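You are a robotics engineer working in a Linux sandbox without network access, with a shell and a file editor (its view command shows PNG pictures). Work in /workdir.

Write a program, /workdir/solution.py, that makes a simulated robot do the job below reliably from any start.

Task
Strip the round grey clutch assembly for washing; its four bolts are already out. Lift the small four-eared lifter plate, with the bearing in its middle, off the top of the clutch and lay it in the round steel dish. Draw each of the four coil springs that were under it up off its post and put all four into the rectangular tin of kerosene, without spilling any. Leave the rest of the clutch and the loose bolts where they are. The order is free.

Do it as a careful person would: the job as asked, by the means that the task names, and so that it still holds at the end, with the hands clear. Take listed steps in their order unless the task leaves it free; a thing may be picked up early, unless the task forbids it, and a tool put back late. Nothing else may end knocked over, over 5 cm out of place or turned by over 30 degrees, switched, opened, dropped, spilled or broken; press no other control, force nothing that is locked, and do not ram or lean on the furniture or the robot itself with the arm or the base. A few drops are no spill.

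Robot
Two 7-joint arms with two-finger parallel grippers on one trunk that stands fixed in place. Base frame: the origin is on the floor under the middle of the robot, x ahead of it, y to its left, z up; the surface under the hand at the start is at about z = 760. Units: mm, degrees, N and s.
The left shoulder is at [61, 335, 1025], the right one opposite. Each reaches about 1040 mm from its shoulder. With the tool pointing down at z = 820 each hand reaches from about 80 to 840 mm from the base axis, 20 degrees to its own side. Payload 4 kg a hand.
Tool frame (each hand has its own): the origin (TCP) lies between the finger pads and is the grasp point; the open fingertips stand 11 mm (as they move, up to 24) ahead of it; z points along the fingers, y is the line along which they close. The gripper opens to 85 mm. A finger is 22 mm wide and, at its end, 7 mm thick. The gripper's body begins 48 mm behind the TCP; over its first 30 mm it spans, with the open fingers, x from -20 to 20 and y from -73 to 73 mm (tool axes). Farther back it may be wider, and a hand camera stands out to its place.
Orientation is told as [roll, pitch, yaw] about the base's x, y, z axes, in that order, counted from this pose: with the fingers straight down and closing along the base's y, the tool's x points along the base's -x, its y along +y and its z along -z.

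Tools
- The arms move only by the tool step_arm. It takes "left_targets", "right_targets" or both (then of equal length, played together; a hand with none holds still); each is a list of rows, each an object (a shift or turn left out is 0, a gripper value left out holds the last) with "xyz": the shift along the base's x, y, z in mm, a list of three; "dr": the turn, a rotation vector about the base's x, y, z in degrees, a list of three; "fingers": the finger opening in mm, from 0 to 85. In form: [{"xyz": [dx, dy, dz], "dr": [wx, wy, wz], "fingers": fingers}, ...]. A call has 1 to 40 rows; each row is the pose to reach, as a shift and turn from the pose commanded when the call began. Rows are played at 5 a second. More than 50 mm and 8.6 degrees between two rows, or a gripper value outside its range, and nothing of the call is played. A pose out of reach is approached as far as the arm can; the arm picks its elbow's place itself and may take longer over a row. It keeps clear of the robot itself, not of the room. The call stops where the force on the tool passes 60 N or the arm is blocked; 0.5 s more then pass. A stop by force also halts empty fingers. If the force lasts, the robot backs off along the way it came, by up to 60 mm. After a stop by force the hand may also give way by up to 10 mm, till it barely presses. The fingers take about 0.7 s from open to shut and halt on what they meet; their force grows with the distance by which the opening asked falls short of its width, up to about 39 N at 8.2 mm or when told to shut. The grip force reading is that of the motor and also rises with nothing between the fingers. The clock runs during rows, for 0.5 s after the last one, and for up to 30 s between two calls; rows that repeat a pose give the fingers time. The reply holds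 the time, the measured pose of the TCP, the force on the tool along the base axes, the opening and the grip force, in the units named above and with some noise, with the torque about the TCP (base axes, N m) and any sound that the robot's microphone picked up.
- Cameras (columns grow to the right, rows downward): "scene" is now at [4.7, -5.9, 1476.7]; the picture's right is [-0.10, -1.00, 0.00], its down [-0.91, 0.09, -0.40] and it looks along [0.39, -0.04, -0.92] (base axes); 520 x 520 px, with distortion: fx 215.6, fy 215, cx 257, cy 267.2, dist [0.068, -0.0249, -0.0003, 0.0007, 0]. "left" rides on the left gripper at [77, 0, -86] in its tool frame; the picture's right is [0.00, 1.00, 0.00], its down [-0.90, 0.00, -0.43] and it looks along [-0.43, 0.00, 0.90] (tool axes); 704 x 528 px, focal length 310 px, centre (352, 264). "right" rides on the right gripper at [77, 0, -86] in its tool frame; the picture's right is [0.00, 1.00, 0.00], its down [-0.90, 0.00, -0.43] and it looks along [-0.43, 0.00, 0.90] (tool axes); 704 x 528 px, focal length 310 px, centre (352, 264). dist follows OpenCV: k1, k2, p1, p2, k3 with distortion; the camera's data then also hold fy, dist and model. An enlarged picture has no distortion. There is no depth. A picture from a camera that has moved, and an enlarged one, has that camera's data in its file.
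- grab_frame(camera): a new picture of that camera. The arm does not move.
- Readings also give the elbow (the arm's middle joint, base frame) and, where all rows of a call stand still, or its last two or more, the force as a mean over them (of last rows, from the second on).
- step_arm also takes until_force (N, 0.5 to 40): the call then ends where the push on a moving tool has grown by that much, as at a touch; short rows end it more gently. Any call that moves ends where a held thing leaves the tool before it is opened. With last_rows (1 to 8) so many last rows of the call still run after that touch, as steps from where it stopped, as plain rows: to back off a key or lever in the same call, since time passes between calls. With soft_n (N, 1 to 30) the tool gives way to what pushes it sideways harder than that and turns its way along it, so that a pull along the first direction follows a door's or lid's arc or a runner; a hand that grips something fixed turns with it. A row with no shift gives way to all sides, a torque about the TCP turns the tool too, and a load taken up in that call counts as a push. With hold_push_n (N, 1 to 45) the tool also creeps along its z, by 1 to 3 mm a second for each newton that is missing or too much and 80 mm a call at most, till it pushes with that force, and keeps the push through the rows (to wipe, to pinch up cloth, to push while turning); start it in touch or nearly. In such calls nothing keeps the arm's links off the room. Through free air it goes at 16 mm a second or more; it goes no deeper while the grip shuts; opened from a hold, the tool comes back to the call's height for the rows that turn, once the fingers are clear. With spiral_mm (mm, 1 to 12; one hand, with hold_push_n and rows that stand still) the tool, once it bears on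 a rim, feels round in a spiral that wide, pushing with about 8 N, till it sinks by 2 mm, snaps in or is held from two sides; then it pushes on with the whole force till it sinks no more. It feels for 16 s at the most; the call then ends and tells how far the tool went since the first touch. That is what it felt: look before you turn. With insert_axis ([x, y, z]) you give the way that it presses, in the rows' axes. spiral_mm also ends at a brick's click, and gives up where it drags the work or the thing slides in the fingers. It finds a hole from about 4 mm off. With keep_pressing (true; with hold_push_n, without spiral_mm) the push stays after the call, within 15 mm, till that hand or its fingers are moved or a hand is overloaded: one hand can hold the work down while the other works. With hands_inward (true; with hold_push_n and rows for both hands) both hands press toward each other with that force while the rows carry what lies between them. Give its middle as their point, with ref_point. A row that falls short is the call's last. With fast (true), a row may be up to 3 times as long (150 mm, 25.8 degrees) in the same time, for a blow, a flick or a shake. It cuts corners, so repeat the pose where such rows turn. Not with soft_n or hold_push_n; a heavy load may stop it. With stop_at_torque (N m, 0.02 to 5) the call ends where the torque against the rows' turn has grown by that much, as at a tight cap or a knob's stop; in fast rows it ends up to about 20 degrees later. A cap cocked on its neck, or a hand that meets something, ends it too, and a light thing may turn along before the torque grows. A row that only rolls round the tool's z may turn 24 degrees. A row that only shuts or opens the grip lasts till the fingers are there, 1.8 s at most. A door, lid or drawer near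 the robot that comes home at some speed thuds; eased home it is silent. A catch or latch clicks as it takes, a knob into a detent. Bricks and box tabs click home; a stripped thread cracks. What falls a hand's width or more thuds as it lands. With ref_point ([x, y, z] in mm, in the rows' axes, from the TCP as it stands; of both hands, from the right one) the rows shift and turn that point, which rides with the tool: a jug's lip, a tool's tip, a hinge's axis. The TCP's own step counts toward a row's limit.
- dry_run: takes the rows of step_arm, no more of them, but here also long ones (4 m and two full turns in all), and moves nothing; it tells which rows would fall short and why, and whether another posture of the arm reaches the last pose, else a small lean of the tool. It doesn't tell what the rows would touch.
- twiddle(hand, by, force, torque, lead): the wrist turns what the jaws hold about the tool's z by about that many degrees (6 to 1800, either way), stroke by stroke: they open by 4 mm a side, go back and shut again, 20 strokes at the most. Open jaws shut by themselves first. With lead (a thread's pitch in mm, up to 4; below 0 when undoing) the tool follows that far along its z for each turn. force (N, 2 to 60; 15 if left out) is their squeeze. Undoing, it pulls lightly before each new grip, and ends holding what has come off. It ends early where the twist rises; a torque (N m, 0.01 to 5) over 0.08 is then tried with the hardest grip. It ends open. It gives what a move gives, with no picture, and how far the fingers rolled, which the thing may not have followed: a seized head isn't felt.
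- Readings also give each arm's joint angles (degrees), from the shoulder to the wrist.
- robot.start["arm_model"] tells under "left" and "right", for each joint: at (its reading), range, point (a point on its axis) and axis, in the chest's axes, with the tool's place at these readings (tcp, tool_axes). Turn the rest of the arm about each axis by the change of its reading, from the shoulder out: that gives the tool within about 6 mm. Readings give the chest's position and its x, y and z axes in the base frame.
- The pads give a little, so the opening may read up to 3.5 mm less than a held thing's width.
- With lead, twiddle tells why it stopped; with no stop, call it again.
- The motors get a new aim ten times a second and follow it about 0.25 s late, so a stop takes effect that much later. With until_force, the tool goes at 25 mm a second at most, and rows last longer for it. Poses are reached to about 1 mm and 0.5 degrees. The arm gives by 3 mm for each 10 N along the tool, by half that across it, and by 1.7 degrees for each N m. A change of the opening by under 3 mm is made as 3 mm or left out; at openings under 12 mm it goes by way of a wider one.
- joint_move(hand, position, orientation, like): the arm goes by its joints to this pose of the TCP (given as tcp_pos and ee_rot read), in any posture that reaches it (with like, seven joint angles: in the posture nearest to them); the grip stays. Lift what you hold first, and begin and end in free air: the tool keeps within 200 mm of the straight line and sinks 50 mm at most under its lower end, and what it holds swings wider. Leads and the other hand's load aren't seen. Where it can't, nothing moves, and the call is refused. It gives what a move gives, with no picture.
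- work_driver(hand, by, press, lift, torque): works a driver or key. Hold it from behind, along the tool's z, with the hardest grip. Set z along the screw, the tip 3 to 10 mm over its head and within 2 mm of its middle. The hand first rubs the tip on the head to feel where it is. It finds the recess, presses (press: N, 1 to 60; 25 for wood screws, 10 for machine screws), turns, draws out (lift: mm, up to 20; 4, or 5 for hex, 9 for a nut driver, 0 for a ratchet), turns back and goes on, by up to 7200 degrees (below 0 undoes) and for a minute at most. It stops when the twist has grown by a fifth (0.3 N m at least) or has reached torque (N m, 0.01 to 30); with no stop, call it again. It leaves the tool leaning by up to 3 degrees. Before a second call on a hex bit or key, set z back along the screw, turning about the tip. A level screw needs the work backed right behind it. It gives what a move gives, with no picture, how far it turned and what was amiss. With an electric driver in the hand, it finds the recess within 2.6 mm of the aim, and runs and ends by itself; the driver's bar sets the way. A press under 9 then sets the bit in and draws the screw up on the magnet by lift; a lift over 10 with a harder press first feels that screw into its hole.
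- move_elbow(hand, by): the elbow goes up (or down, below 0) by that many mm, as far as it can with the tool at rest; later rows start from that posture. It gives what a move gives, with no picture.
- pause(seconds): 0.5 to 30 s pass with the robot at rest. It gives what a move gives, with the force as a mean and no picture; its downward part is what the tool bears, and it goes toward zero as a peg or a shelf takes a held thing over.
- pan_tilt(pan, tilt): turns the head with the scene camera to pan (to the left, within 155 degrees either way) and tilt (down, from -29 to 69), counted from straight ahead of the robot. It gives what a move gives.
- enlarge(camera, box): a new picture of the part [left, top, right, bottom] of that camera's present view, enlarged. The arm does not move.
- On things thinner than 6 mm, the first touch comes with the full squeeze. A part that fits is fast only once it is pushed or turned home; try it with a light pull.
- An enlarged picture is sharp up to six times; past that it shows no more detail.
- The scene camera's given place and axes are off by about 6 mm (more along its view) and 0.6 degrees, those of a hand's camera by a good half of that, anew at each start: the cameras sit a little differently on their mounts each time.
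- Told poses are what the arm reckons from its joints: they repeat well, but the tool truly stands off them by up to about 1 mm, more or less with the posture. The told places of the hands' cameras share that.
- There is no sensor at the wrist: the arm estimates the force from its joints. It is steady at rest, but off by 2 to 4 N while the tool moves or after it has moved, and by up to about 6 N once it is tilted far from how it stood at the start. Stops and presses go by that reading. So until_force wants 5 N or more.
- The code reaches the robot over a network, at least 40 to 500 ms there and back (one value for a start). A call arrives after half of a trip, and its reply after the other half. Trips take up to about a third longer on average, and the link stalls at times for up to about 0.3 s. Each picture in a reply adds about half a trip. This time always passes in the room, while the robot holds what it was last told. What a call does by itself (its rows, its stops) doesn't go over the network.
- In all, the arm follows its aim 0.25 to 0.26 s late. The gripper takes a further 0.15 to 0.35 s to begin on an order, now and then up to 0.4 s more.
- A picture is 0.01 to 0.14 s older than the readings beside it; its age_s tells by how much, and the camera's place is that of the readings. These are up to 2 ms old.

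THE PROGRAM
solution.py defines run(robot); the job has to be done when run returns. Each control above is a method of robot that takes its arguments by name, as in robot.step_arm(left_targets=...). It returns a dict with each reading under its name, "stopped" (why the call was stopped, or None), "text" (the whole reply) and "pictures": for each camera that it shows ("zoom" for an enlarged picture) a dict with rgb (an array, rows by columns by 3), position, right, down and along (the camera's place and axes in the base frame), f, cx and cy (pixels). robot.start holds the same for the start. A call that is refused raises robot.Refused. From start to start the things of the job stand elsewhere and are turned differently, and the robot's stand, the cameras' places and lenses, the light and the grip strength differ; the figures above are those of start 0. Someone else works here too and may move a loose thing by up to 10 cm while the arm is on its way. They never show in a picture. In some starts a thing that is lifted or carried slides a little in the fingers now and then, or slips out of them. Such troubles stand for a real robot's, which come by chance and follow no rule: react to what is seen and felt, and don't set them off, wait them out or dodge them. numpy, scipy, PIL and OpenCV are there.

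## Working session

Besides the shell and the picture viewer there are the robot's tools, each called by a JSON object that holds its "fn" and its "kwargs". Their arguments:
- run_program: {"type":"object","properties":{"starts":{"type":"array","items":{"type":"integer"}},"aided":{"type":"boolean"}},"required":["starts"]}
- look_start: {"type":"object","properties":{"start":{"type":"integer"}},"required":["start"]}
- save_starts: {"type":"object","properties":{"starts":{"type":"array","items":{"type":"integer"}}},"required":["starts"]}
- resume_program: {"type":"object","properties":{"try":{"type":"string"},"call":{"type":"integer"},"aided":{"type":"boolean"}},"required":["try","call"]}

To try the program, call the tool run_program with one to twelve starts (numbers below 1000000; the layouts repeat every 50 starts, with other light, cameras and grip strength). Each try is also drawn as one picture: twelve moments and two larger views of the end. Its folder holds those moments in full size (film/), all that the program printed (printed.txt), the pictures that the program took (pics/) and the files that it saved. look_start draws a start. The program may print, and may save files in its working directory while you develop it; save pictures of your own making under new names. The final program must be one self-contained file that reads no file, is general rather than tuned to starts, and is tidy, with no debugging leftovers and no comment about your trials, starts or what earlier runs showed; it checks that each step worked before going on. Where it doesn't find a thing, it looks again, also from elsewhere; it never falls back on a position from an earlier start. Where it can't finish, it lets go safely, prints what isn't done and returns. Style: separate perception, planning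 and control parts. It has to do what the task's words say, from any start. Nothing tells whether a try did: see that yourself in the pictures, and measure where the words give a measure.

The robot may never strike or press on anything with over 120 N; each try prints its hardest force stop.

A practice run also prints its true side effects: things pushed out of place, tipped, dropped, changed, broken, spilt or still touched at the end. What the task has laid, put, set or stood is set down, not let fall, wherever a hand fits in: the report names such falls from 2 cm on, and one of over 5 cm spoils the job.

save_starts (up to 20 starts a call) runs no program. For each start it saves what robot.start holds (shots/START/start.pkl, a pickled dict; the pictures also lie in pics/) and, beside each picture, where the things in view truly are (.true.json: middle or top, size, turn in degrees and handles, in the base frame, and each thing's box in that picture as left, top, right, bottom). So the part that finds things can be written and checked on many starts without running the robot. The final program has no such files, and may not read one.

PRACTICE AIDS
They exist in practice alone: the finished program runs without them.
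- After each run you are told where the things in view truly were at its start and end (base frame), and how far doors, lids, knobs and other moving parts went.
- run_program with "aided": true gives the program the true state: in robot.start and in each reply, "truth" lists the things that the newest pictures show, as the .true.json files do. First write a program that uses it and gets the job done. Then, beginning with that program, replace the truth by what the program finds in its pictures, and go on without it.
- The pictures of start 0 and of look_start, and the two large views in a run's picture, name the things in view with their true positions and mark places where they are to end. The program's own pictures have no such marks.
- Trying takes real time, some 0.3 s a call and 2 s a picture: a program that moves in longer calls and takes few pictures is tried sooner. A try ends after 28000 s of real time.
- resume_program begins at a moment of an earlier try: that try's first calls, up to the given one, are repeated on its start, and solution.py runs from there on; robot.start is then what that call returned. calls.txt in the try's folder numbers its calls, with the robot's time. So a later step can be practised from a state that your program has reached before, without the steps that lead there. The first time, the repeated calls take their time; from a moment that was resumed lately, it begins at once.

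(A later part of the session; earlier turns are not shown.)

```bash
cd /workdir && cat build.sh && wc -l src/*.py && cat src/a_head.py src/b_perception.py
```

```text
#!/bin/bash
# build.sh [dev ["python config line"]]
cd /workdir
cat src/a_head.py src/b_perception.py src/c_planning.py src/d_control.py src/e_job.py > P.py
if [ "$1" = dev ]; then
  python3 - "$2" <<'X'
import sys
open('solution.py','w').write(open('P.py').read()+open('src/z_dev.py').read().replace('#CONFIG#',sys.argv[1]))
X
else cp P.py solution.py; fi
python3 -m py_compile solution.py && wc -l solution.py
   55 src/a_head.py
  391 src/b_perception.py
  103 src/c_planning.py
  124 src/d_control.py
  288 src/e_job.py
   61 src/y_collect.py
   57 src/z_dev.py
 1079 total
"""Strip a clutch: the lifter plate goes into the steel dish, the four springs into the tin.

Units are mm, degrees and N; places are in the robot's base frame.
"""
import itertools
import math
from collections import namedtuple

import cv2
import numpy as np
from numpy.lib.stride_tricks import sliding_window_view
from scipy.ndimage import map_coordinates
from scipy.optimize import least_squares
from scipy.spatial.transform import Rotation

# ======================================================================================
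# The parts. Heights count from the bench.
# ======================================================================================

NOMINAL_BENCH = 760.0

RING_TOP, RING_OUTER, RING_INNER = 31.0, 56.0, 37.4      # the bright top ring of the hub
POST_TOP, POST_CIRCLE, POST_RADIUS, POST_BORE = 40.0, 26.0, 5.0, 2.6
EAR_RADIUS, EAR_BORE, PLATE_DISC, PLATE_THICKNESS = 9.7, 3.2, 22.5, 4.0
PLATE_SPAN = 2 * (POST_CIRCLE + EAR_RADIUS)
SPRING_COUNT, SPRING_LENGTH, SPRING_RADIUS, SPRING_BORE = 4, 28.0, 8.5, 6.3
SPRING_SEAT, SPRING_TURNS, HUB_TOP = 11.0, 5.35, 24.0
DISH_TOP, DISH_RADIUS, DISH_FLOOR, DISH_FLOOR_RADIUS = 42.0, 74.5, 14.0, 62.5
TIN_TOP, TIN_FLOOR, TIN_HALF = 75.0, 4.0, np.array([103.5, 83.5])

UP = np.array([0.0, 0.0, 1.0])


def heading(angle):
    """The level unit vector that points at this angle from the base's x."""
    return np.array([math.cos(math.radians(angle)), math.sin(math.radians(angle)), 0.0])


def bearing(vector):
    return math.degrees(math.atan2(vector[1], vector[0]))


def at_height(point, z):
    return np.array([point[0], point[1], z], float)


def level_distance(a, b):
    return math.hypot(a[0] - b[0], a[1] - b[1])


def nearest_equivalent(angle, period, wanted):
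    """Of the angles a whole number of periods from this one, the nearest to the wanted."""
    return angle + period * round((wanted - angle) / period)


# ======================================================================================
# Perception
# ======================================================================================

# A shape is a set of level edge curves; a curve is rows of x, y and the angle of the normal.
# It looks the same after a turn by period, and counts as seen from the score "sure" on.
Shape = namedtuple("Shape", "name layers period radius sure")
Sighting = namedtuple("Sighting", "place yaw score")


def circle(radius, centre=(0.0, 0.0), step=1.0):
    a = np.linspace(0, 2 * np.pi, max(12, int(2 * np.pi * radius / step)), endpoint=False)
    return np.c_[centre[0] + radius * np.cos(a), centre[1] + radius * np.sin(a), a]


def rectangle(half, corner=8.0):
    sides = []
    for sign in (-1, 1):
        x = np.arange(corner - half[0], half[0] - corner)
        y = np.arange(corner - half[1], half[1] - corner)
        sides.append(np.c_[x, np.full_like(x, sign * half[1]), np.full_like(x, np.pi / 2)])
        sides.append(np.c_[np.full_like(y, sign * half[0]), y, np.zeros_like(y)])
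    return np.vstack(sides)


def post_offsets(yaw=0.0):
    return [POST_CIRCLE * heading(yaw + 90 * k) for k in range(4)]


def plate_outline():
    ears = np.array(post_offsets())[:, :2]
    disc = circle(PLATE_DISC)
    curves = [disc[np.linalg.norm(disc[:, None, :2] - ears, axis=2).min(1) > EAR_RADIUS + 1]]
    for ear in ears:
        rim = circle(EAR_RADIUS, ear)
        curves.append(rim[np.linalg.norm(rim[:, :2], axis=1) > PLATE_DISC + 1])
        curves.append(circle(EAR_BORE, ear))
    return np.vstack(curves)


CLUTCH = Shape("clutch", [(RING_TOP, np.vstack([circle(RING_OUTER), circle(RING_INNER)]))],
               0, RING_OUTER, 0.68)
DISH = Shape("dish", [(DISH_TOP, circle(DISH_RADIUS)),
                      (DISH_FLOOR, circle(DISH_FLOOR_RADIUS, step=1.5))], 0, DISH_RADIUS, 0.56)
TIN = Shape("tin", [(TIN_TOP, rectangle(TIN_HALF))], 180, float(np.hypot(*TIN_HALF)), 0.76)
PLATE = Shape("lifter plate", [(PLATE_THICKNESS, plate_outline()),
                               (PLATE_THICKNESS + 3, np.vstack([circle(r, step=3)
                                                                for r in (5, 14)]))],
              90, PLATE_SPAN / 2, 0.56)
POSTS = Shape("posts", [(POST_TOP, np.vstack([circle(r, p, 0.7) for p in post_offsets()
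                                              for r in (POST_BORE, POST_RADIUS)]))],
              90, POST_CIRCLE + POST_RADIUS, 0.55)
SEATED_SPRING = Shape("spring", [(SPRING_SEAT + SPRING_LENGTH - 1,
                                  np.vstack([circle(r, step=0.7)
                                             for r in (SPRING_BORE, SPRING_RADIUS)]))],
                      0, SPRING_RADIUS + 0.5, 0.55)


class View:
    """A picture with its camera.

    mount corrects the told camera by a shift and a turn in the camera's own axes.
    opening is that of the fingers in the picture; masks are balls (centre, radius) that
    count as hidden, such as what the fingers hold.
    """

    def __init__(self, picture, mount, opening, masks=()):
        self.picture, self.opening, self.masks = picture, opening, masks
        self.shade = np.log(picture["rgb"].astype(np.float32).mean(2) + 12.0)
        self.set_mount(mount)

    def set_mount(self, mount):
        p = self.picture
        told = np.array([p["right"], p["down"], p["along"]], float)
        self.origin = np.asarray(p["position"], float) + mount[:3] @ told
        self.axes = Rotation.from_rotvec(mount[3:], degrees=True).as_matrix() @ told

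    def rays(self, points):
        """The points' directions as (right, down) per unit of depth."""
        local = (np.asarray(points) - self.origin) @ self.axes.T
        return local[..., :2] / np.maximum(local[..., 2:], 1e-3)

    def pixels(self, points):
        """Columns and rows, counted from the middle of the first pixel."""
        p = self.picture
        return self.rays(points) * p["f"] + [p["cx"] - 0.5, p["cy"] - 0.5]

    def shows(self, points):
        """Which points lie in the picture and not behind the hand or a mask."""
        uv, (rows, columns) = self.pixels(points), self.shade.shape
        shown = np.all((uv > 2) & (uv < [columns - 3, rows - 3]), axis=-1)
        xy = self.rays(points)
        side, down = np.abs(xy[..., 0]), xy[..., 1]
        finger = self.opening / 230
        ahead = down < 0.07 + 0.06 * finger + 0.45 * np.maximum(0, side - finger - 0.14)
        between = (side < finger - 0.05) & (down < 0.55)
        shown &= ahead | between
        for centre, radius in self.masks:
            spread = radius / np.linalg.norm(centre - self.origin)
            shown &= np.linalg.norm(xy - self.rays(centre), axis=-1) > spread
        return shown

    def box_round(self, point, radius):
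        """The part of the picture that shows this much round a point."""
        size = np.array(self.shade.shape[::-1])
        half = size * min(0.5, radius / self.footprint(point) / size[1])
        middle = np.clip(self.pixels(point), half, size - half)
        return [int(edge) for edge in (*(middle - half), *(middle + half))]

    def footprint(self, point):
        """The size of a pixel at this point."""
        return float(np.linalg.norm(point - self.origin)) / self.picture["f"]

    def top_view(self, centre, cells, cell):
        """The level plane through centre as seen from above (x along the columns), and
        which of its cells are shown."""
        line = (np.arange(cells) - (cells - 1) / 2) * cell
        grid = np.stack(np.broadcast_arrays(line[None], line[:, None], 0.0), -1) + centre
        uv = self.pixels(grid).astype(np.float32)
        shade = self.shade
        thinning = cell / self.footprint(centre)
        if thinning > 1.3:
            shade = cv2.GaussianBlur(shade, (0, 0), 0.45 * thinning)
        flat = cv2.remap(shade, uv, None, cv2.INTER_CUBIC, borderMode=cv2.BORDER_REPLICATE)
        return flat, self.shows(grid)


def edge_field(shade, blur=0.9, faint=0.02):
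    """Edge directions as doubled-angle vectors: of length 1 on a clear edge, whichever
    side is the brighter, and of length 0 on a plain surface."""
    smooth = cv2.GaussianBlur(shade, (0, 0), blur)
    gx = cv2.Sobel(smooth, cv2.CV_32F, 1, 0, scale=0.125)
    gy = cv2.Sobel(smooth, cv2.CV_32F, 0, 1, scale=0.125)
    strength = gx * gx + gy * gy + faint ** 2
    return np.dstack([(gx * gx - gy * gy) / strength, 2 * gx * gy / strength])


def stencil(curve, yaw, half, cell):
    """The curve, turned by yaw, drawn as doubled-angle vectors and as point counts."""
    turn = math.radians(yaw)
    xy = (curve[:, 0] + 1j * curve[:, 1]) * np.exp(1j * turn) / cell + half * (1 + 1j)
    angle = 2 * (curve[:, 2] + turn)
    values = np.c_[np.cos(angle), np.sin(angle), np.ones(len(curve))]
    drawn = np.zeros((2 * half + 1, 2 * half + 1, 3), np.float32)
    column, row = np.floor(xy.real).astype(int), np.floor(xy.imag).astype(int)
    for dc, dr in ((0, 0), (0, 1), (1, 0), (1, 1)):
        share = (1 - np.abs(xy.real - column - dc)) * (1 - np.abs(xy.imag - row - dr))
        np.add.at(drawn, (row + dr, column + dc), values * share[:, None])
    return np.ascontiguousarray(drawn[..., :2]), np.ascontiguousarray(drawn[..., 2])


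def scan(view, shape, around, reach, cell, yaws, least=0.6):
    """The best match of a shape that stands at around's height within reach of it. The score
    is the share that the picture bears out of the edges in view, or of the least share of all."""
    half, steps = int(shape.radius / cell) + 2, int(math.ceil(reach / cell))
    cells = 2 * (half + steps) + 1
    detail = int(np.clip(round(cell / view.footprint(around)), 1, 3))
    planes = []
    for height, _ in shape.layers:
        flat, shown = view.top_view(around + height * UP, cells * detail, cell / detail)
        coarseness = max(1.0, view.footprint(around) * detail / cell)
        shown = shown.astype(np.float32)
        field = edge_field(flat, 0.8 * coarseness, 0.02 / coarseness) * shown[..., None]
        planes.append([cv2.resize(m, (cells, cells), interpolation=cv2.INTER_AREA)
                       for m in (field, shown)])
    points = sum(len(curve) for _, curve in shape.layers)
    best = Sighting(around, 0.0, -1.0)
    for yaw in yaws:
        agreed = visible = 0
        for (_, curve), (field, shown) in zip(shape.layers, planes):
            normals, counts = stencil(curve, yaw, half, cell)
            agreed = agreed + cv2.matchTemplate(field, normals, cv2.TM_CCORR)
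            visible = visible + cv2.matchTemplate(shown, counts, cv2.TM_CCORR)
        scores = agreed / np.maximum(visible, least * points)
        row, column = np.unravel_index(np.argmax(scores), scores.shape)
        if scores[row, column] > best.score:
            shift = np.array([column - steps, row - steps, 0]) * cell
            best = Sighting(around + shift, float(yaw), float(scores[row, column]))
    return best


def locate(view, shape, around, reach):
    """Scan for a shape, first coarsely and at every turn, then finely."""
    cell = shape.radius / 40
    step = math.degrees(1.5 * cell / shape.radius)
    yaws = np.arange(0, shape.period, step) if shape.period else [0.0]
    rough = scan(view, shape, around, reach, cell, yaws)
    yaws = rough.yaw + np.linspace(-step, step, 7) if shape.period else [0.0]
    fine = scan(view, shape, rough.place, 1.5 * cell, cell / 2.5, yaws)
    return fine._replace(score=max(fine.score, rough.score))


def ring_edges(view, centre, radius, sign, reach):
    """Where the picture shows this edge of the ring, sought within reach along the radii.
    sign is 1 if the bright side is the inner one. Gives directions, pixels and normals."""
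    a = np.linspace(0, 2 * np.pi, 90, endpoint=False)
    out = np.c_[np.cos(a), np.sin(a), np.zeros_like(a)]
    out = out[view.shows(centre + (radius + reach) * out) & view.shows(centre + radius * out)]
    offsets = np.arange(-reach, reach, view.footprint(centre) / 2)
    uv = view.pixels(centre + out[:, None] * (radius + offsets)[:, None])
    smooth = cv2.GaussianBlur(view.shade, (0, 0), 0.8)
    shades = map_coordinates(smooth, [uv[..., 1], uv[..., 0]], order=1)
    peak = np.argmax(-sign * np.gradient(shades, axis=1), axis=1)
    along = view.pixels(centre + radius * out + np.cross(UP, out)) \
        - view.pixels(centre + radius * out)
    normals = along[:, ::-1] * [1, -1] / np.linalg.norm(along, axis=1, keepdims=True)
    return out, uv[np.arange(len(out)), peak], normals


def fit_ring(views, place, mount, height_doubt, mount_doubt=1.0):
    """Fit the clutch's foot point and the camera's mount to the hub's ring in these views.
    Gives both and the median misfit in pixels."""
    start = np.r_[place, mount]
    doubt = np.r_[1e3, 1e3, height_doubt, np.array([3, 3, 4, 0.35, 0.35, 0.35]) * mount_doubt]

    def misfits(state, edges):
        for view in views:
            view.set_mount(state[3:])
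        centre = state[:3] + RING_TOP * UP
        return np.concatenate([((view.pixels(centre + radius * out) - uv) * normals).sum(1)
                               for view, radius, (out, uv, normals) in edges])

    def cost(state, edges, scale):
        error = misfits(state, edges)
        tempered = np.sign(error) * np.sqrt(np.log1p((error / scale) ** 2))
        return np.r_[0.25 * tempered, (state - start) / doubt]

    state = start
    for reach, scale in ((10, 4.0), (5, 1.5), (2, 0.5)):
        for view in views:
            view.set_mount(state[3:])
        edges = [(view, radius, ring_edges(view, state[:3] + RING_TOP * UP, radius, sign, reach))
                 for view in views for radius, sign in ((RING_OUTER, 1), (RING_INNER, -1))]
        state = least_squares(cost, state, args=(edges, scale)).x
    error = np.abs(misfits(state, edges))
    return state[:3], state[3:], float(np.median(error)) if len(error) > 60 else math.inf




def seen(view, shape, around, reach, heights=(0,)):
    """The shape's sighting within reach of a place, at one of these heights over it, or None."""
    sighting = max((locate(view, shape, around + height * UP, reach) for height in heights),
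                   key=lambda sighting: sighting.score)
    return sighting if sighting.score >= shape.sure else None


def still_there(view, shape, sighting):
    """A fresh sighting if the picture, which may show just a part, bears out the old one."""
    yaws = sighting.yaw + np.linspace(-2, 2, 5) if shape.period else [0.0]
    fresh = scan(view, shape, sighting.place, 6, shape.radius / 80, yaws, least=0.35)
    return fresh if fresh.score >= shape.sure else None


def carries_spring(view, foot):
    return scan(view, SEATED_SPRING, foot, 1.2, 0.4, [0.0]).score >= SEATED_SPRING.sure


# ---- parts that have slipped, and may lie any way --------------------------------------

# A Part is a line drawing in space: points with their tangents. field tells where a picture
# shows such lines; those that lie "fade" farther from the camera count less.
Part = namedtuple("Part", "name points tangents field cell fade sure")
Pose = namedtuple("Pose", "centre turn score")
DIRECTIONS = np.arange(0, 180, 22.5)


def wire_field(shade, cell):
    """For each direction: how much brighter a cell is than both its sides, as on a wire."""
    smooth = cv2.GaussianBlur(shade, (0, 0), 0.4 / cell)
    maps = []
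    for direction in DIRECTIONS:
        x, y, _ = 2.3 / cell * heading(direction)
        sides = [cv2.warpAffine(smooth, np.float32([[1, 0, sign * x], [0, 1, sign * y]]),
                                smooth.shape, borderMode=cv2.BORDER_REPLICATE) for sign in (1, -1)]
        maps.append(np.tanh((smooth - np.maximum(*sides)) / 0.08))
    return np.array(maps)


def rim_field(shade, cell):
    """For each direction: how clearly an edge runs across it."""
    field = edge_field(shade, 0.9, 0.02 * cell)
    return np.array([field @ np.float32(heading(2 * direction)[:2]) for direction in DIRECTIONS])


def loose_spring():
    along = np.linspace(-1, 1, 160)
    angle, wire = np.pi * SPRING_TURNS * along, (SPRING_RADIUS - SPRING_BORE) / 2
    points = np.c_[(SPRING_RADIUS - wire) * np.cos(angle), (SPRING_RADIUS - wire) * np.sin(angle),
                   (SPRING_LENGTH / 2 - wire) * along]
    return Part("spring", points, np.gradient(points, axis=0), wire_field, 0.6, 5.0, 0.42)


def loose_plate():
    x, y, normal = plate_outline()[::2].T
    return Part("lifter plate", np.c_[x, y, np.full_like(x, PLATE_THICKNESS / 2)],
                np.c_[-np.sin(normal), np.cos(normal), np.zeros_like(x)], rim_field, 1.0, 1e3, 0.6)


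LOOSE_SPRING, LOOSE_PLATE = loose_spring(), loose_plate()


def draw(part, turn, ray):
    """The turned part as seen along a ray, thrown onto the level plane through its centre:
    the places, direction numbers and weights of the points that show."""
    points, tangents = turn.apply(part.points), turn.apply(part.tangents)
    flat, run = [(v - v[:, 2:] / ray[2] * ray) @ [1, 1j, 0] for v in (points, tangents)]
    depth = points @ ray
    shown = ~((np.abs(flat[:, None] - flat) < 1.8) & (depth[:, None] > depth + 2.5)).any(1)
    weight = (np.abs(run) * np.exp((depth.min() - depth) / part.fade))[shown]
    direction = np.round(np.angle(run * 1j) / np.pi * len(DIRECTIONS)).astype(int)
    return flat[shown], direction[shown] % len(DIRECTIONS), np.float32(weight / weight.sum())


def match_pose(views, part, around, reach, turns, heights=(0.0,)):
    """The best pose of a part: with one of these turns, within reach of a point and at one
    of these heights over it. Of several views, the worst is left out: it may be blocked."""
    half = int(1.5 * np.linalg.norm(part.points, axis=1).max() / part.cell)
    steps = math.ceil(reach / part.cell)
    windows, rays = [], []
    for view in views:
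        planes = [view.top_view(around + height * UP, 2 * (half + steps) + 1, part.cell)
                  for height in heights]
        fields = np.array([part.field(flat, part.cell) * shown for flat, shown in planes])
        windows.append(sliding_window_view(fields, (2 * steps + 1,) * 2, (2, 3)))
        rays.append((around - view.origin) / np.linalg.norm(around - view.origin))
    best = Pose(around, turns[0], -1.0)
    for turn in turns:
        scores = []
        for window, ray in zip(windows, rays):
            flat, direction, weight = draw(part, turn, ray)
            row, column = [np.clip(np.round(c / part.cell).astype(int) + half, 0, 2 * half)
                           for c in (flat.imag, flat.real)]
            scores.append(np.einsum("n,hnij->hij", weight, window[:, direction, row, column]))
        score = scores[0] if len(views) == 1 else np.sort(scores, axis=0)[1:].mean(0)
        level, row, column = np.unravel_index(np.argmax(score), score.shape)
        if score.max() > best.score:
            shift = [(column - steps) * part.cell, (row - steps) * part.cell, heights[level]]
            best = Pose(around + shift, turn, float(score.max()))
    return best


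def refine_pose(views, part, guess, turns):
    """A part's pose from close views, given a guess and the turns that it may have."""
    pose = match_pose(views, part, guess, 7, turns, np.arange(-9, 10, 3.0))
    for step in (8, 4):
        nudges = itertools.product((-step, 0, step), repeat=3)
        turns = [pose.turn * Rotation.from_rotvec(nudge, degrees=True) for nudge in nudges]
        if part is LOOSE_SPRING:
            turns += [pose.turn * Rotation.from_euler("z", spin, degrees=True)
                      for spin in range(45, 360, 45)]
        pose = match_pose(views, part, pose.centre, 3, turns, np.arange(-3, 4, 1.0))
    return pose


def turn_grid(tilts, azimuths, spins=(0,)):
    return [Rotation.from_euler("ZYZ", angles, degrees=True)
            for angles in itertools.product(azimuths, tilts, spins)]


def bench_tiles(near):
    return [near + (x, y, 0) for x, y in itertools.product(range(-240, 241, 80), repeat=2)]


def spring_rests(near, clutch):
    """How a fallen spring may rest: (middle, reach about it, turns)."""
    standing, lying = turn_grid([0], [0]), turn_grid([90], range(0, 180, 10))
    any_way = standing + lying + turn_grid(range(15, 90, 15), range(0, 360, 15))
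    rests = [(clutch + (RING_TOP + 3) * UP + 37 * heading(45 + 90 * k), 29, any_way)
             for k in range(4)]
    for tile in bench_tiles(near):
        rests += [(tile + SPRING_LENGTH / 2 * UP, 42, standing),
                  (tile + SPRING_RADIUS * UP, 42, lying)]
    return rests


def plate_rests(near, clutch, dish):
    """How the fallen plate may rest: flat, askew on the clutch, or leaning on it or the dish."""
    spins = np.arange(0, 90, 7.5)
    flat = turn_grid([0], [0], np.arange(0, 90, 4))
    rests = [(clutch + POST_TOP * UP, 50, flat + turn_grid([14], range(0, 360, 45), spins)),
             (dish + (DISH_FLOOR + 3) * UP, 35, flat)]
    rests += [(tile + 3 * UP, 42, flat) for tile in bench_tiles(near)]
    for foot, radius, top in ((clutch, RING_OUTER, RING_TOP), (dish, DISH_RADIUS, DISH_TOP)):
        for azimuth, tilt in itertools.product(range(0, 360, 20), range(18, 80, 11)):
            run, rise, _ = heading(tilt)
            height = 3 + 31 * rise
            out = radius + min(((top - height) * run + 3) / rise, 33 * run)
            rests.append((foot + out * heading(azimuth) + height * UP, 15,
                          turn_grid([tilt], [azimuth - 7, azimuth + 7], spins)))
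    return rests
```

```bash
cd /workdir && cat src/c_planning.py src/d_control.py src/e_job.py
```

```text
# ======================================================================================
# Planning
# ======================================================================================

SIDE_SIGN = {"left": 1, "right": -1}
WRIST_BEHIND, WRIST_REACH = 309.5, 724.0
CAMERA_BEHIND, CAMERA_ABOVE = 77.0, 86.0
FINGER_WIDTH, FINGER_THICKNESS, WIDEST_OPENING = 22.0, 7.0, 85.0
LOW_LOOK, HIGH_LOOK, REST_HEIGHT = 115.0, 260.0, 340.0      # of the TCP, above the bench
EASY_POSTURE = [0, 25, 0, 70, 0, 85, 145]

# A Grasp puts the fingertips round "tips", and they shut from opening to width. Before that
# they feel for a floor that lies "gap" below, unless gap is None. What they then hold
# reaches "hang" below the tips and "radius" about its middle.
Grasp = namedtuple("Grasp", "tips yaw opening width gap hang radius")


def shoulder(side):
    return np.array([60.0, 330.0 * SIDE_SIGN[side], 1025.0])


def rest_point(side, bench):
    return np.array([540.0, 290.0 * SIDE_SIGN[side], bench + REST_HEIGHT])


def nearer_side(place):
    return "left" if place[1] > 0 else "right"


def fingertip_lead(opening):
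    """How far the fingertips stand ahead of the TCP: they swing on links."""
    link = 57.15
    return 24.3 - link + math.sqrt(link ** 2 - (opening / 2 - 5) ** 2)


def tool_turn(side, point, yaw):
    """The hand's turn from pointing straight down: by yaw, and leaning outward only as
    far as the reach needs at this point and a little above it."""
    outward = np.asarray(point) + 45 * UP - shoulder(side)
    hinge = np.cross(heading(bearing(outward)), UP)
    for lean in np.arange(0, 45, 0.5):
        turn = Rotation.from_rotvec(lean * hinge, degrees=True) \
            * Rotation.from_euler("z", yaw, degrees=True)
        if np.linalg.norm(outward + turn.apply(WRIST_BEHIND * UP)) < WRIST_REACH:
            break
    return turn


def tcp_for(side, point, yaw, ahead):
    """The TCP's place that brings a point so far ahead of it to the given point."""
    return point + tool_turn(side, point + ahead * UP, yaw).apply(ahead * UP)


def tip_sag(turn, opening):
    """How far a leaning hand's lowest fingertip corner lies under the middle of the tips."""
    across, closing = np.abs(turn.apply(np.eye(3)[:2])[:, 2])
    return across * FINGER_WIDTH / 2 + closing * (opening / 2 + FINGER_THICKNESS)


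def vantage(place, yaw, height):
    """The TCP's place, so high above a thing's foot, that shows it clear of the fingers."""
    return place + height * UP + (CAMERA_BEHIND - 0.2 * (height + CAMERA_ABOVE)) * heading(yaw)


def search_vantages(side, place, yaw):
    """Places, yaws and heights to look for a thing from, the handiest first."""
    sign = SIDE_SIGN[side]
    return [(place, sign * max(sign * yaw, 45), HIGH_LOOK), (place, 100 * sign, REST_HEIGHT),
            (place + (-60, 150, 0), 30 * sign, REST_HEIGHT),
            (place + (-60, -150, 0), 30 * sign, REST_HEIGHT)]


def plate_yaw(side):
    return 50.0 * SIDE_SIGN[side]


def spring_yaw(side, place):
    """The fingers close across the line of reach, so that a lean can't cock the spring."""
    return nearest_equivalent(bearing(place - shoulder(side)), 180, 150 * SIDE_SIGN[side])


def plate_grasp(side, plate, floor):
    """Across the tips of two opposite ears, over a floor at the given height."""
    gap = max(plate.place[2] - 2.5 - floor, 0.7)
    return Grasp(at_height(plate.place, floor + gap),
                 nearest_equivalent(plate.yaw, 90, plate_yaw(side)), WIDEST_OPENING, PLATE_SPAN,
                 gap, max(0.0, floor + gap - plate.place[2]), PLATE_SPAN / 2)


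def seated_spring_grasp(side, foot):
    """By the coils that stand above the hub's ring."""
    gap = 0.8
    return Grasp(foot + (RING_TOP + gap) * UP, spring_yaw(side, foot), 30.0, 2 * SPRING_RADIUS,
                 gap, RING_TOP + gap - SPRING_SEAT, SPRING_LENGTH / 2)


def tin_spot(tin, number):
    """Places on the tin's floor, far enough from each other and the walls for the fingers."""
    along, across = ((22, 22), (22, -22), (-22, 22), (-22, -22),
                     (58, 0), (-58, 0))[number % 6]
    return tin.place + along * heading(tin.yaw) + across * heading(tin.yaw + 90) + TIN_FLOOR * UP


# ======================================================================================
# Control
# ======================================================================================

class Mishap(Exception):
    """A step didn't work; looking again and another try may mend it."""


class Slipped(Mishap):
    """The held thing has left its place between the fingers."""


class Arm:
    """One arm with its hand and camera. Every move is checked."""

    TOUCH_FORCE = 6.0
    ROWS_PER_CALL = 20

    def __init__(self, robot, side):
        self.robot, self.side = robot, side
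        self.mount, self.calibrated = np.zeros(6), False
        self.load = None
        self._note(robot.start)
        self.yaw = float(robot.start[side + "_ee_rot"][2])

    def _note(self, reply, aim=None):
        """Take the readings, and reckon the commanded pose from them and the last aim."""
        self.tcp = np.array(reply[self.side + "_tcp_pos"], float)
        self.turn = Rotation.from_euler("xyz", reply[self.side + "_ee_rot"], degrees=True)
        self.opening = reply[self.side + "_opening"]
        reached = aim is not None and np.linalg.norm(aim - self.tcp) < 2.5
        self.commanded = (aim + self.tcp) / 2 if reached else self.tcp

    def _play(self, points, turns, fingers=None, **options):
        """Play one call through these poses; tells whether it ran to its end."""
        rows = [{"xyz": (point - self.commanded).tolist(),
                 "dr": (turn * self.turn.inv()).as_rotvec(degrees=True).tolist()}
                for point, turn in zip(points, turns)]
        if fingers is not None:
            rows = [dict(row, fingers=fingers) for row in rows]
        reply = self.robot.step_arm(**{self.side + "_targets": rows}, **options)
        self._note(reply, None if reply["stopped"] else points[-1])
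        if self.load is not None and (self.opening < self.load.width - 6
                                      or "left the tool" in (reply["stopped"] or "")):
            raise Slipped("the part slipped in the fingers")
        return not reply["stopped"]

    def unfold(self, point):
        """Go by the joints into a posture that leaves room for all later moves."""
        try:
            self._note(self.robot.joint_move(hand=self.side, position=point.tolist(),
                                             orientation=[0, 0, 0], like=EASY_POSTURE))
            self.yaw = 0.0
        except self.robot.Refused:
            self.glide(point, 0.0)

    def glide(self, point, yaw, step=None, fingers=None):
        """Move in a straight line through free air."""
        step = step or (25 if self.load else 40)
        start, start_yaw = self.commanded, self.yaw
        rows = math.ceil(max(1, np.linalg.norm(point - start) / step, abs(yaw - start_yaw) / 7))
        shares = np.arange(1, rows + 1) / rows
        for first in range(0, rows, self.ROWS_PER_CALL):
            part = shares[first:first + self.ROWS_PER_CALL]
            points = [start + share * (point - start) for share in part]
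            yaws = start_yaw + part * (yaw - start_yaw)
            try:
                free = self._play(points, [tool_turn(self.side, p, y)
                                           for p, y in zip(points, yaws)], fingers)
            finally:
                self.yaw = nearest_equivalent(self.turn.as_euler("xyz", degrees=True)[2],
                                              360, yaws[-1])
            if not free or np.linalg.norm(points[-1] - self.tcp) > 8:
                raise Mishap(f"the {self.side} hand didn't get where it was sent")

    def rise(self, height, step):
        """Move straight up to this height without turning."""
        rows = math.ceil((height - self.commanded[2]) / step)
        if rows > 0:
            points = np.linspace(self.commanded, at_height(self.commanded, height), rows + 1)[1:]
            if not self._play(points, [self.turn] * rows):
                raise Mishap(f"the {self.side} hand was held back")

    def lower(self, point, beyond):
        """Move straight down to a point and so far beyond it, slowly at the end, till the
        hand touches. Gives how far above the point it touched, or None."""
        slow = min(point[2] + 9, self.tcp[2])
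        heights = np.r_[np.arange(slow, self.tcp[2] - 1, 5.0)[::-1],
                        np.linspace(slow, point[2] - beyond, math.ceil((9 + beyond) / 1.5) + 1)[1:]]
        turn = tool_turn(self.side, point, self.yaw)
        for first in range(0, len(heights), 40):
            points = [at_height(point, z) for z in heights[first:first + 40]]
            if not self._play(points, [turn] * len(points), until_force=self.TOUCH_FORCE):
                return self.tcp[2] - point[2]
        return None

    def set_fingers(self, opening):
        reply = self.robot.step_arm(**{self.side + "_targets": [{"fingers": opening}] * 2})
        self._note(reply, self.commanded)

    def still_holds(self):
        """After a slip: shut the fingers again, and tell whether they have caught the part."""
        self.set_fingers(0)
        self.load = self.load._replace(width=self.opening) if self.opening > 3 else None
        return self.load is not None

    def release(self, opening):
        self.load = None
        self.set_fingers(opening)
        if self.opening < opening - 4:
            raise Mishap("the fingers didn't open")

    def look(self, box=None):
        if box is None:
            picture = self.robot.grab_frame(camera=self.side)["pictures"][self.side]
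        else:
            picture = self.robot.enlarge(camera=self.side, box=box)["pictures"]["zoom"]
        hidden = None
        if self.load is not None:
            below = fingertip_lead(self.opening) + self.load.hang / 3
            hidden = (self.tcp - self.turn.apply(below * UP), self.load.radius)
        return View(picture, self.mount, self.opening, hidden)


# ======================================================================================
# The job
# ======================================================================================

class Job:
    """Ties perception, planning and control together, and keeps what is known and done."""

    MOVED_AT_MOST = 140.0
    TRIES = 5

    def __init__(self, robot):
        self.robot = robot
        self.arms = {side: Arm(robot, side) for side in SIDE_SIGN}
        self.bench, self.bench_felt = NOMINAL_BENCH, False
        self.sightings = {}
        self.plate_done = False
        self.springs_done, self.spots_used = 0, 0
        self.lost_at = []

    # ---- getting about ---------------------------------------------------------------

    def clear_height(self, arm):
        """The TCP's height at which hand and load pass over the tin, the tallest thing."""
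        return self.bench + TIN_TOP + 40 + (arm.load.hang if arm.load else 0)

    def travel(self, arm, point, yaw, fingers=None):
        """Go up, if need be, and then over to a point at or above the clear height."""
        clear = self.clear_height(arm)
        if arm.tcp[2] < clear - 5:
            arm.rise(clear, 20)
        arm.glide(at_height(point, max(point[2], clear)), yaw, fingers=fingers)

    def rest(self, arm):
        point = rest_point(arm.side, self.bench)
        if np.linalg.norm(arm.tcp - point) > 30:
            self.travel(arm, point, arm.yaw)

    def arm_for(self, container):
        """The arm on the container's side, with the other one out of its way."""
        side = nearer_side(self.place_of(container))
        for other in self.arms.values():
            if other.side != side:
                self.rest(other)
        return self.arms[side]

    # ---- looking ---------------------------------------------------------------------

    def place_of(self, shape):
        return at_height(self.sightings[shape.name].place, self.bench)

    def view_of(self, arm, place, yaw, height):
        self.travel(arm, vantage(place, yaw, height), yaw, None if arm.load else WIDEST_OPENING)
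        return arm.look()

    def survey(self):
        """Find the clutch, the dish and the tin with both hands' cameras."""
        for arm in self.arms.values():
            arm.unfold(rest_point(arm.side, self.bench))
        shapes = (CLUTCH, DISH, TIN)
        for shift, yaw in (((0, 0, 0), 0), ((60, -160, 0), 0), ((0, 180, 0), 30),
                           ((140, 0, -40), 90), ((-120, 0, 0), 60)):
            for arm in self.arms.values():
                sign = SIDE_SIGN[arm.side]
                point = rest_point(arm.side, self.bench) + np.multiply(shift, (1, sign, 1))
                if any(shift):
                    self.travel(arm, point, yaw * sign)
                view = arm.look()
                self.rest(arm)
                for shape in shapes:
                    found = seen(view, shape, at_height(point, self.bench), 550)
                    known = self.sightings.get(shape.name)
                    if found and (known is None or found.score > known.score):
                        self.sightings[shape.name] = found
            if len(self.sightings) == len(shapes):
                return
        raise Mishap("not found: " + ", ".join(s.name for s in shapes
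                                               if s.name not in self.sightings))

    def search(self, arm, shape):
        """Find a thing anew from high up, and from elsewhere if need be."""
        last = self.place_of(shape)
        for place, yaw, height in search_vantages(arm.side, last, arm.yaw):
            view = self.view_of(arm, place, yaw, height)
            found = seen(view, shape, last, 2 * self.MOVED_AT_MOST)
            if found:
                self.sightings[shape.name] = found
                return found
        raise Mishap(f"the {shape.name} is not to be seen")

    def view_of_clutch(self, arm, yaw, height=LOW_LOOK):
        """A picture from above the clutch, following it if it has been moved."""
        for _ in range(self.TRIES):
            last = self.place_of(CLUTCH)
            view = self.view_of(arm, last, yaw, height)
            found = seen(view, CLUTCH, last, self.MOVED_AT_MOST, (-6, -3, 0, 3, 6)) \
                or self.search(arm, CLUTCH)
            self.sightings[CLUTCH.name] = found
            if level_distance(found.place, last) < 25:
                return view
        raise Mishap("the clutch isn't where it was just seen")

    def measure_clutch(self, arm, yaw):
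        """A close picture of the clutch, and the clutch's exact place. At a hand's first
        visit, pictures from two sides also tell how its camera truly sits."""
        views = []
        if not arm.calibrated:
            other_yaw = yaw + 90 * SIDE_SIGN[arm.side] * (1 if abs(yaw) < 100 else -1)
            views = [self.view_of_clutch(arm, other_yaw, height) for height in (200, LOW_LOOK)]
        views.append(self.view_of_clutch(arm, yaw))
        place, mount, misfit = fit_ring(views, self.place_of(CLUTCH), arm.mount,
                                        height_doubt=0.5 if self.bench_felt else 2.0,
                                        mount_doubt=0.01 if arm.calibrated else 1.0)
        arm.calibrated = misfit < 0.8
        if not arm.calibrated:
            raise Mishap("the pictures of the clutch don't agree")
        arm.mount = mount
        if not self.bench_felt:
            self.bench = place[2]
        self.sightings[CLUTCH.name] = self.sightings[CLUTCH.name]._replace(place=place)
        return views[-1], self.place_of(CLUTCH)

    # ---- taking and setting down -----------------------------------------------------

    def take(self, arm, grasp):
        """Come down round a part, shut the fingers on it and draw it straight up."""
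        lead = fingertip_lead(grasp.width)
        hold = tcp_for(arm.side, grasp.tips, grasp.yaw, lead)
        hold[2] += tip_sag(tool_turn(arm.side, hold, grasp.yaw), grasp.width)
        self.travel(arm, hold, grasp.yaw, grasp.opening)
        if grasp.gap is None:
            if (arm.lower(hold, 0) or 0) > 3:
                raise Mishap("the fingers met something on their way down")
        else:
            lift = grasp.gap + lead - fingertip_lead(grasp.opening)
            early = arm.lower(hold - lift * UP, 10)
            if early is None or abs(early) > (4.5 if self.bench_felt else 8):
                raise Mishap("the fingers didn't touch down where they should")
            if not self.bench_felt:
                self.bench, self.bench_felt = self.bench + early, True
            arm.rise(arm.tcp[2] + lift, 10)
        arm.set_fingers(0)
        if not -4.5 < arm.opening - grasp.width < 3:
            arm.release(grasp.opening)
            raise Mishap("the fingers didn't shut on the part")
        arm.load = grasp
        try:
            arm.rise(arm.tcp[2] + grasp.hang + 14, 4)
        except Mishap:
            arm.release(grasp.opening)
            raise

    def set_down(self, arm, spot):
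        """Lower the load till it bears on the floor at this spot, and only then let go."""
        load = arm.load
        point = tcp_for(arm.side, spot + load.hang * UP, arm.yaw, fingertip_lead(load.width))
        self.travel(arm, point, arm.yaw)
        early = arm.lower(point, 12)
        if early is None or early > 15:
            raise Mishap("the part didn't touch down where it should")
        arm.release(load.opening)
        arm.rise(self.clear_height(arm), 15)

    def deliver(self, arm, container, next_spot):
        """Carry the load to its container, see that this is still there, and set it down."""
        for _ in range(self.TRIES):
            try:
                known = self.sightings[container.name]._replace(place=self.place_of(container))
                self.travel(arm, known.place + (112 - container.radius) * heading(arm.yaw), arm.yaw)
                view = arm.look()
                fresh = still_there(view, container, known)
                if fresh is None:
                    self.search(arm, container)
                    continue
                self.sightings[container.name] = fresh
                self.set_down(arm, next_spot(fresh))
                return
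            except Slipped:
                if not arm.still_holds():
                    raise
            except Mishap as mishap:
                if arm.load is None:
                    raise
                print(f"Trying again: {mishap}.")
        self.put_back(arm)
        raise Mishap(f"no way into the {container.name}")

    def put_back(self, arm):
        """Set the load down where it was taken from."""
        load = arm.load
        point = tcp_for(arm.side, load.tips, load.yaw, fingertip_lead(load.width))
        self.travel(arm, point, load.yaw)
        arm.lower(point, 45)
        arm.release(load.opening)
        arm.rise(self.clear_height(arm), 15)

    # ---- the lifter plate ------------------------------------------------------------

    def plate_in_dish(self, arm):
        dish = self.place_of(DISH)
        view = self.view_of(arm, dish, arm.yaw, 160)
        dish = (seen(view, DISH, dish, self.MOVED_AT_MOST) or self.search(arm, DISH))
        self.sightings[DISH.name] = dish
        return seen(view, PLATE, dish.place + DISH_FLOOR * UP, 35) is not None

    def stow_plate(self):
        arm = self.arm_for(DISH)
        for _ in range(self.TRIES):
            try:
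                self.search(arm, DISH)
                view, clutch = self.measure_clutch(arm, plate_yaw(arm.side))
                plate = seen(view, PLATE, clutch + POST_TOP * UP, 8)
                if plate is None:
                    raise Mishap("the lifter plate isn't seen on the clutch")
                self.take(arm, plate_grasp(arm.side, plate, self.bench + RING_TOP))
                self.deliver(arm, DISH, lambda dish: dish.place + DISH_FLOOR * UP)
                self.plate_done = self.plate_in_dish(arm)
                if self.plate_done:
                    return
            except Slipped as mishap:
                print(f"Trying again: {mishap}.")
                DEV_DROP(self, arm)
                return
            except Mishap as mishap:
                print(f"Trying again: {mishap}.")

    # ---- the springs -----------------------------------------------------------------

    def next_tin_spot(self, tin):
        self.spots_used += 1
        return tin_spot(tin, self.spots_used - 1)

    def stow_springs(self):
        arm = self.arm_for(TIN)
        self.search(arm, TIN)
        for _ in range(SPRING_COUNT + 2 * self.TRIES):
            try:
                yaw = spring_yaw(arm.side, self.place_of(CLUTCH))
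                view, clutch = self.measure_clutch(arm, yaw)
                feet = posts_with_springs(view, clutch)
                if feet is None:
                    raise Mishap("the posts aren't seen")
                if not feet:
                    return
                foot = min(feet, key=lambda foot: level_distance(foot, self.place_of(TIN)))
                self.take(arm, seated_spring_grasp(arm.side, foot))
                self.deliver(arm, TIN, self.next_tin_spot)
                self.springs_done += 1
            except Slipped as mishap:
                print(f"Trying again: {mishap}.")
                DEV_DROP(self, arm)
            except Mishap as mishap:
                print(f"Trying again: {mishap}.")

    # ---- the whole -------------------------------------------------------------------

    def work(self):
        self.survey()
        self.stow_plate()
        self.stow_springs()

    def withdraw(self):
        for arm in self.arms.values():
            try:
                if arm.load is not None:
                    self.put_back(arm)
                self.rest(arm)
            except (Mishap, self.robot.Refused) as mishap:
                print(f"The {arm.side} hand isn't clear: {mishap}.")

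    def report(self):
        if not self.plate_done:
            print("Not done: the lifter plate isn't in the dish.")
        if self.springs_done < SPRING_COUNT:
            print(f"Not done: {self.springs_done} of {SPRING_COUNT} springs are in the tin.")
        if self.plate_done and self.springs_done >= SPRING_COUNT:
            print("Done: the lifter plate lies in the dish and the springs are in the tin.")


def run(robot):
    job = Job(robot)
    try:
        job.work()
    except (Mishap, robot.Refused) as mishap:
        print(f"Stopping: {mishap}.")
    job.withdraw()
    job.report()
```

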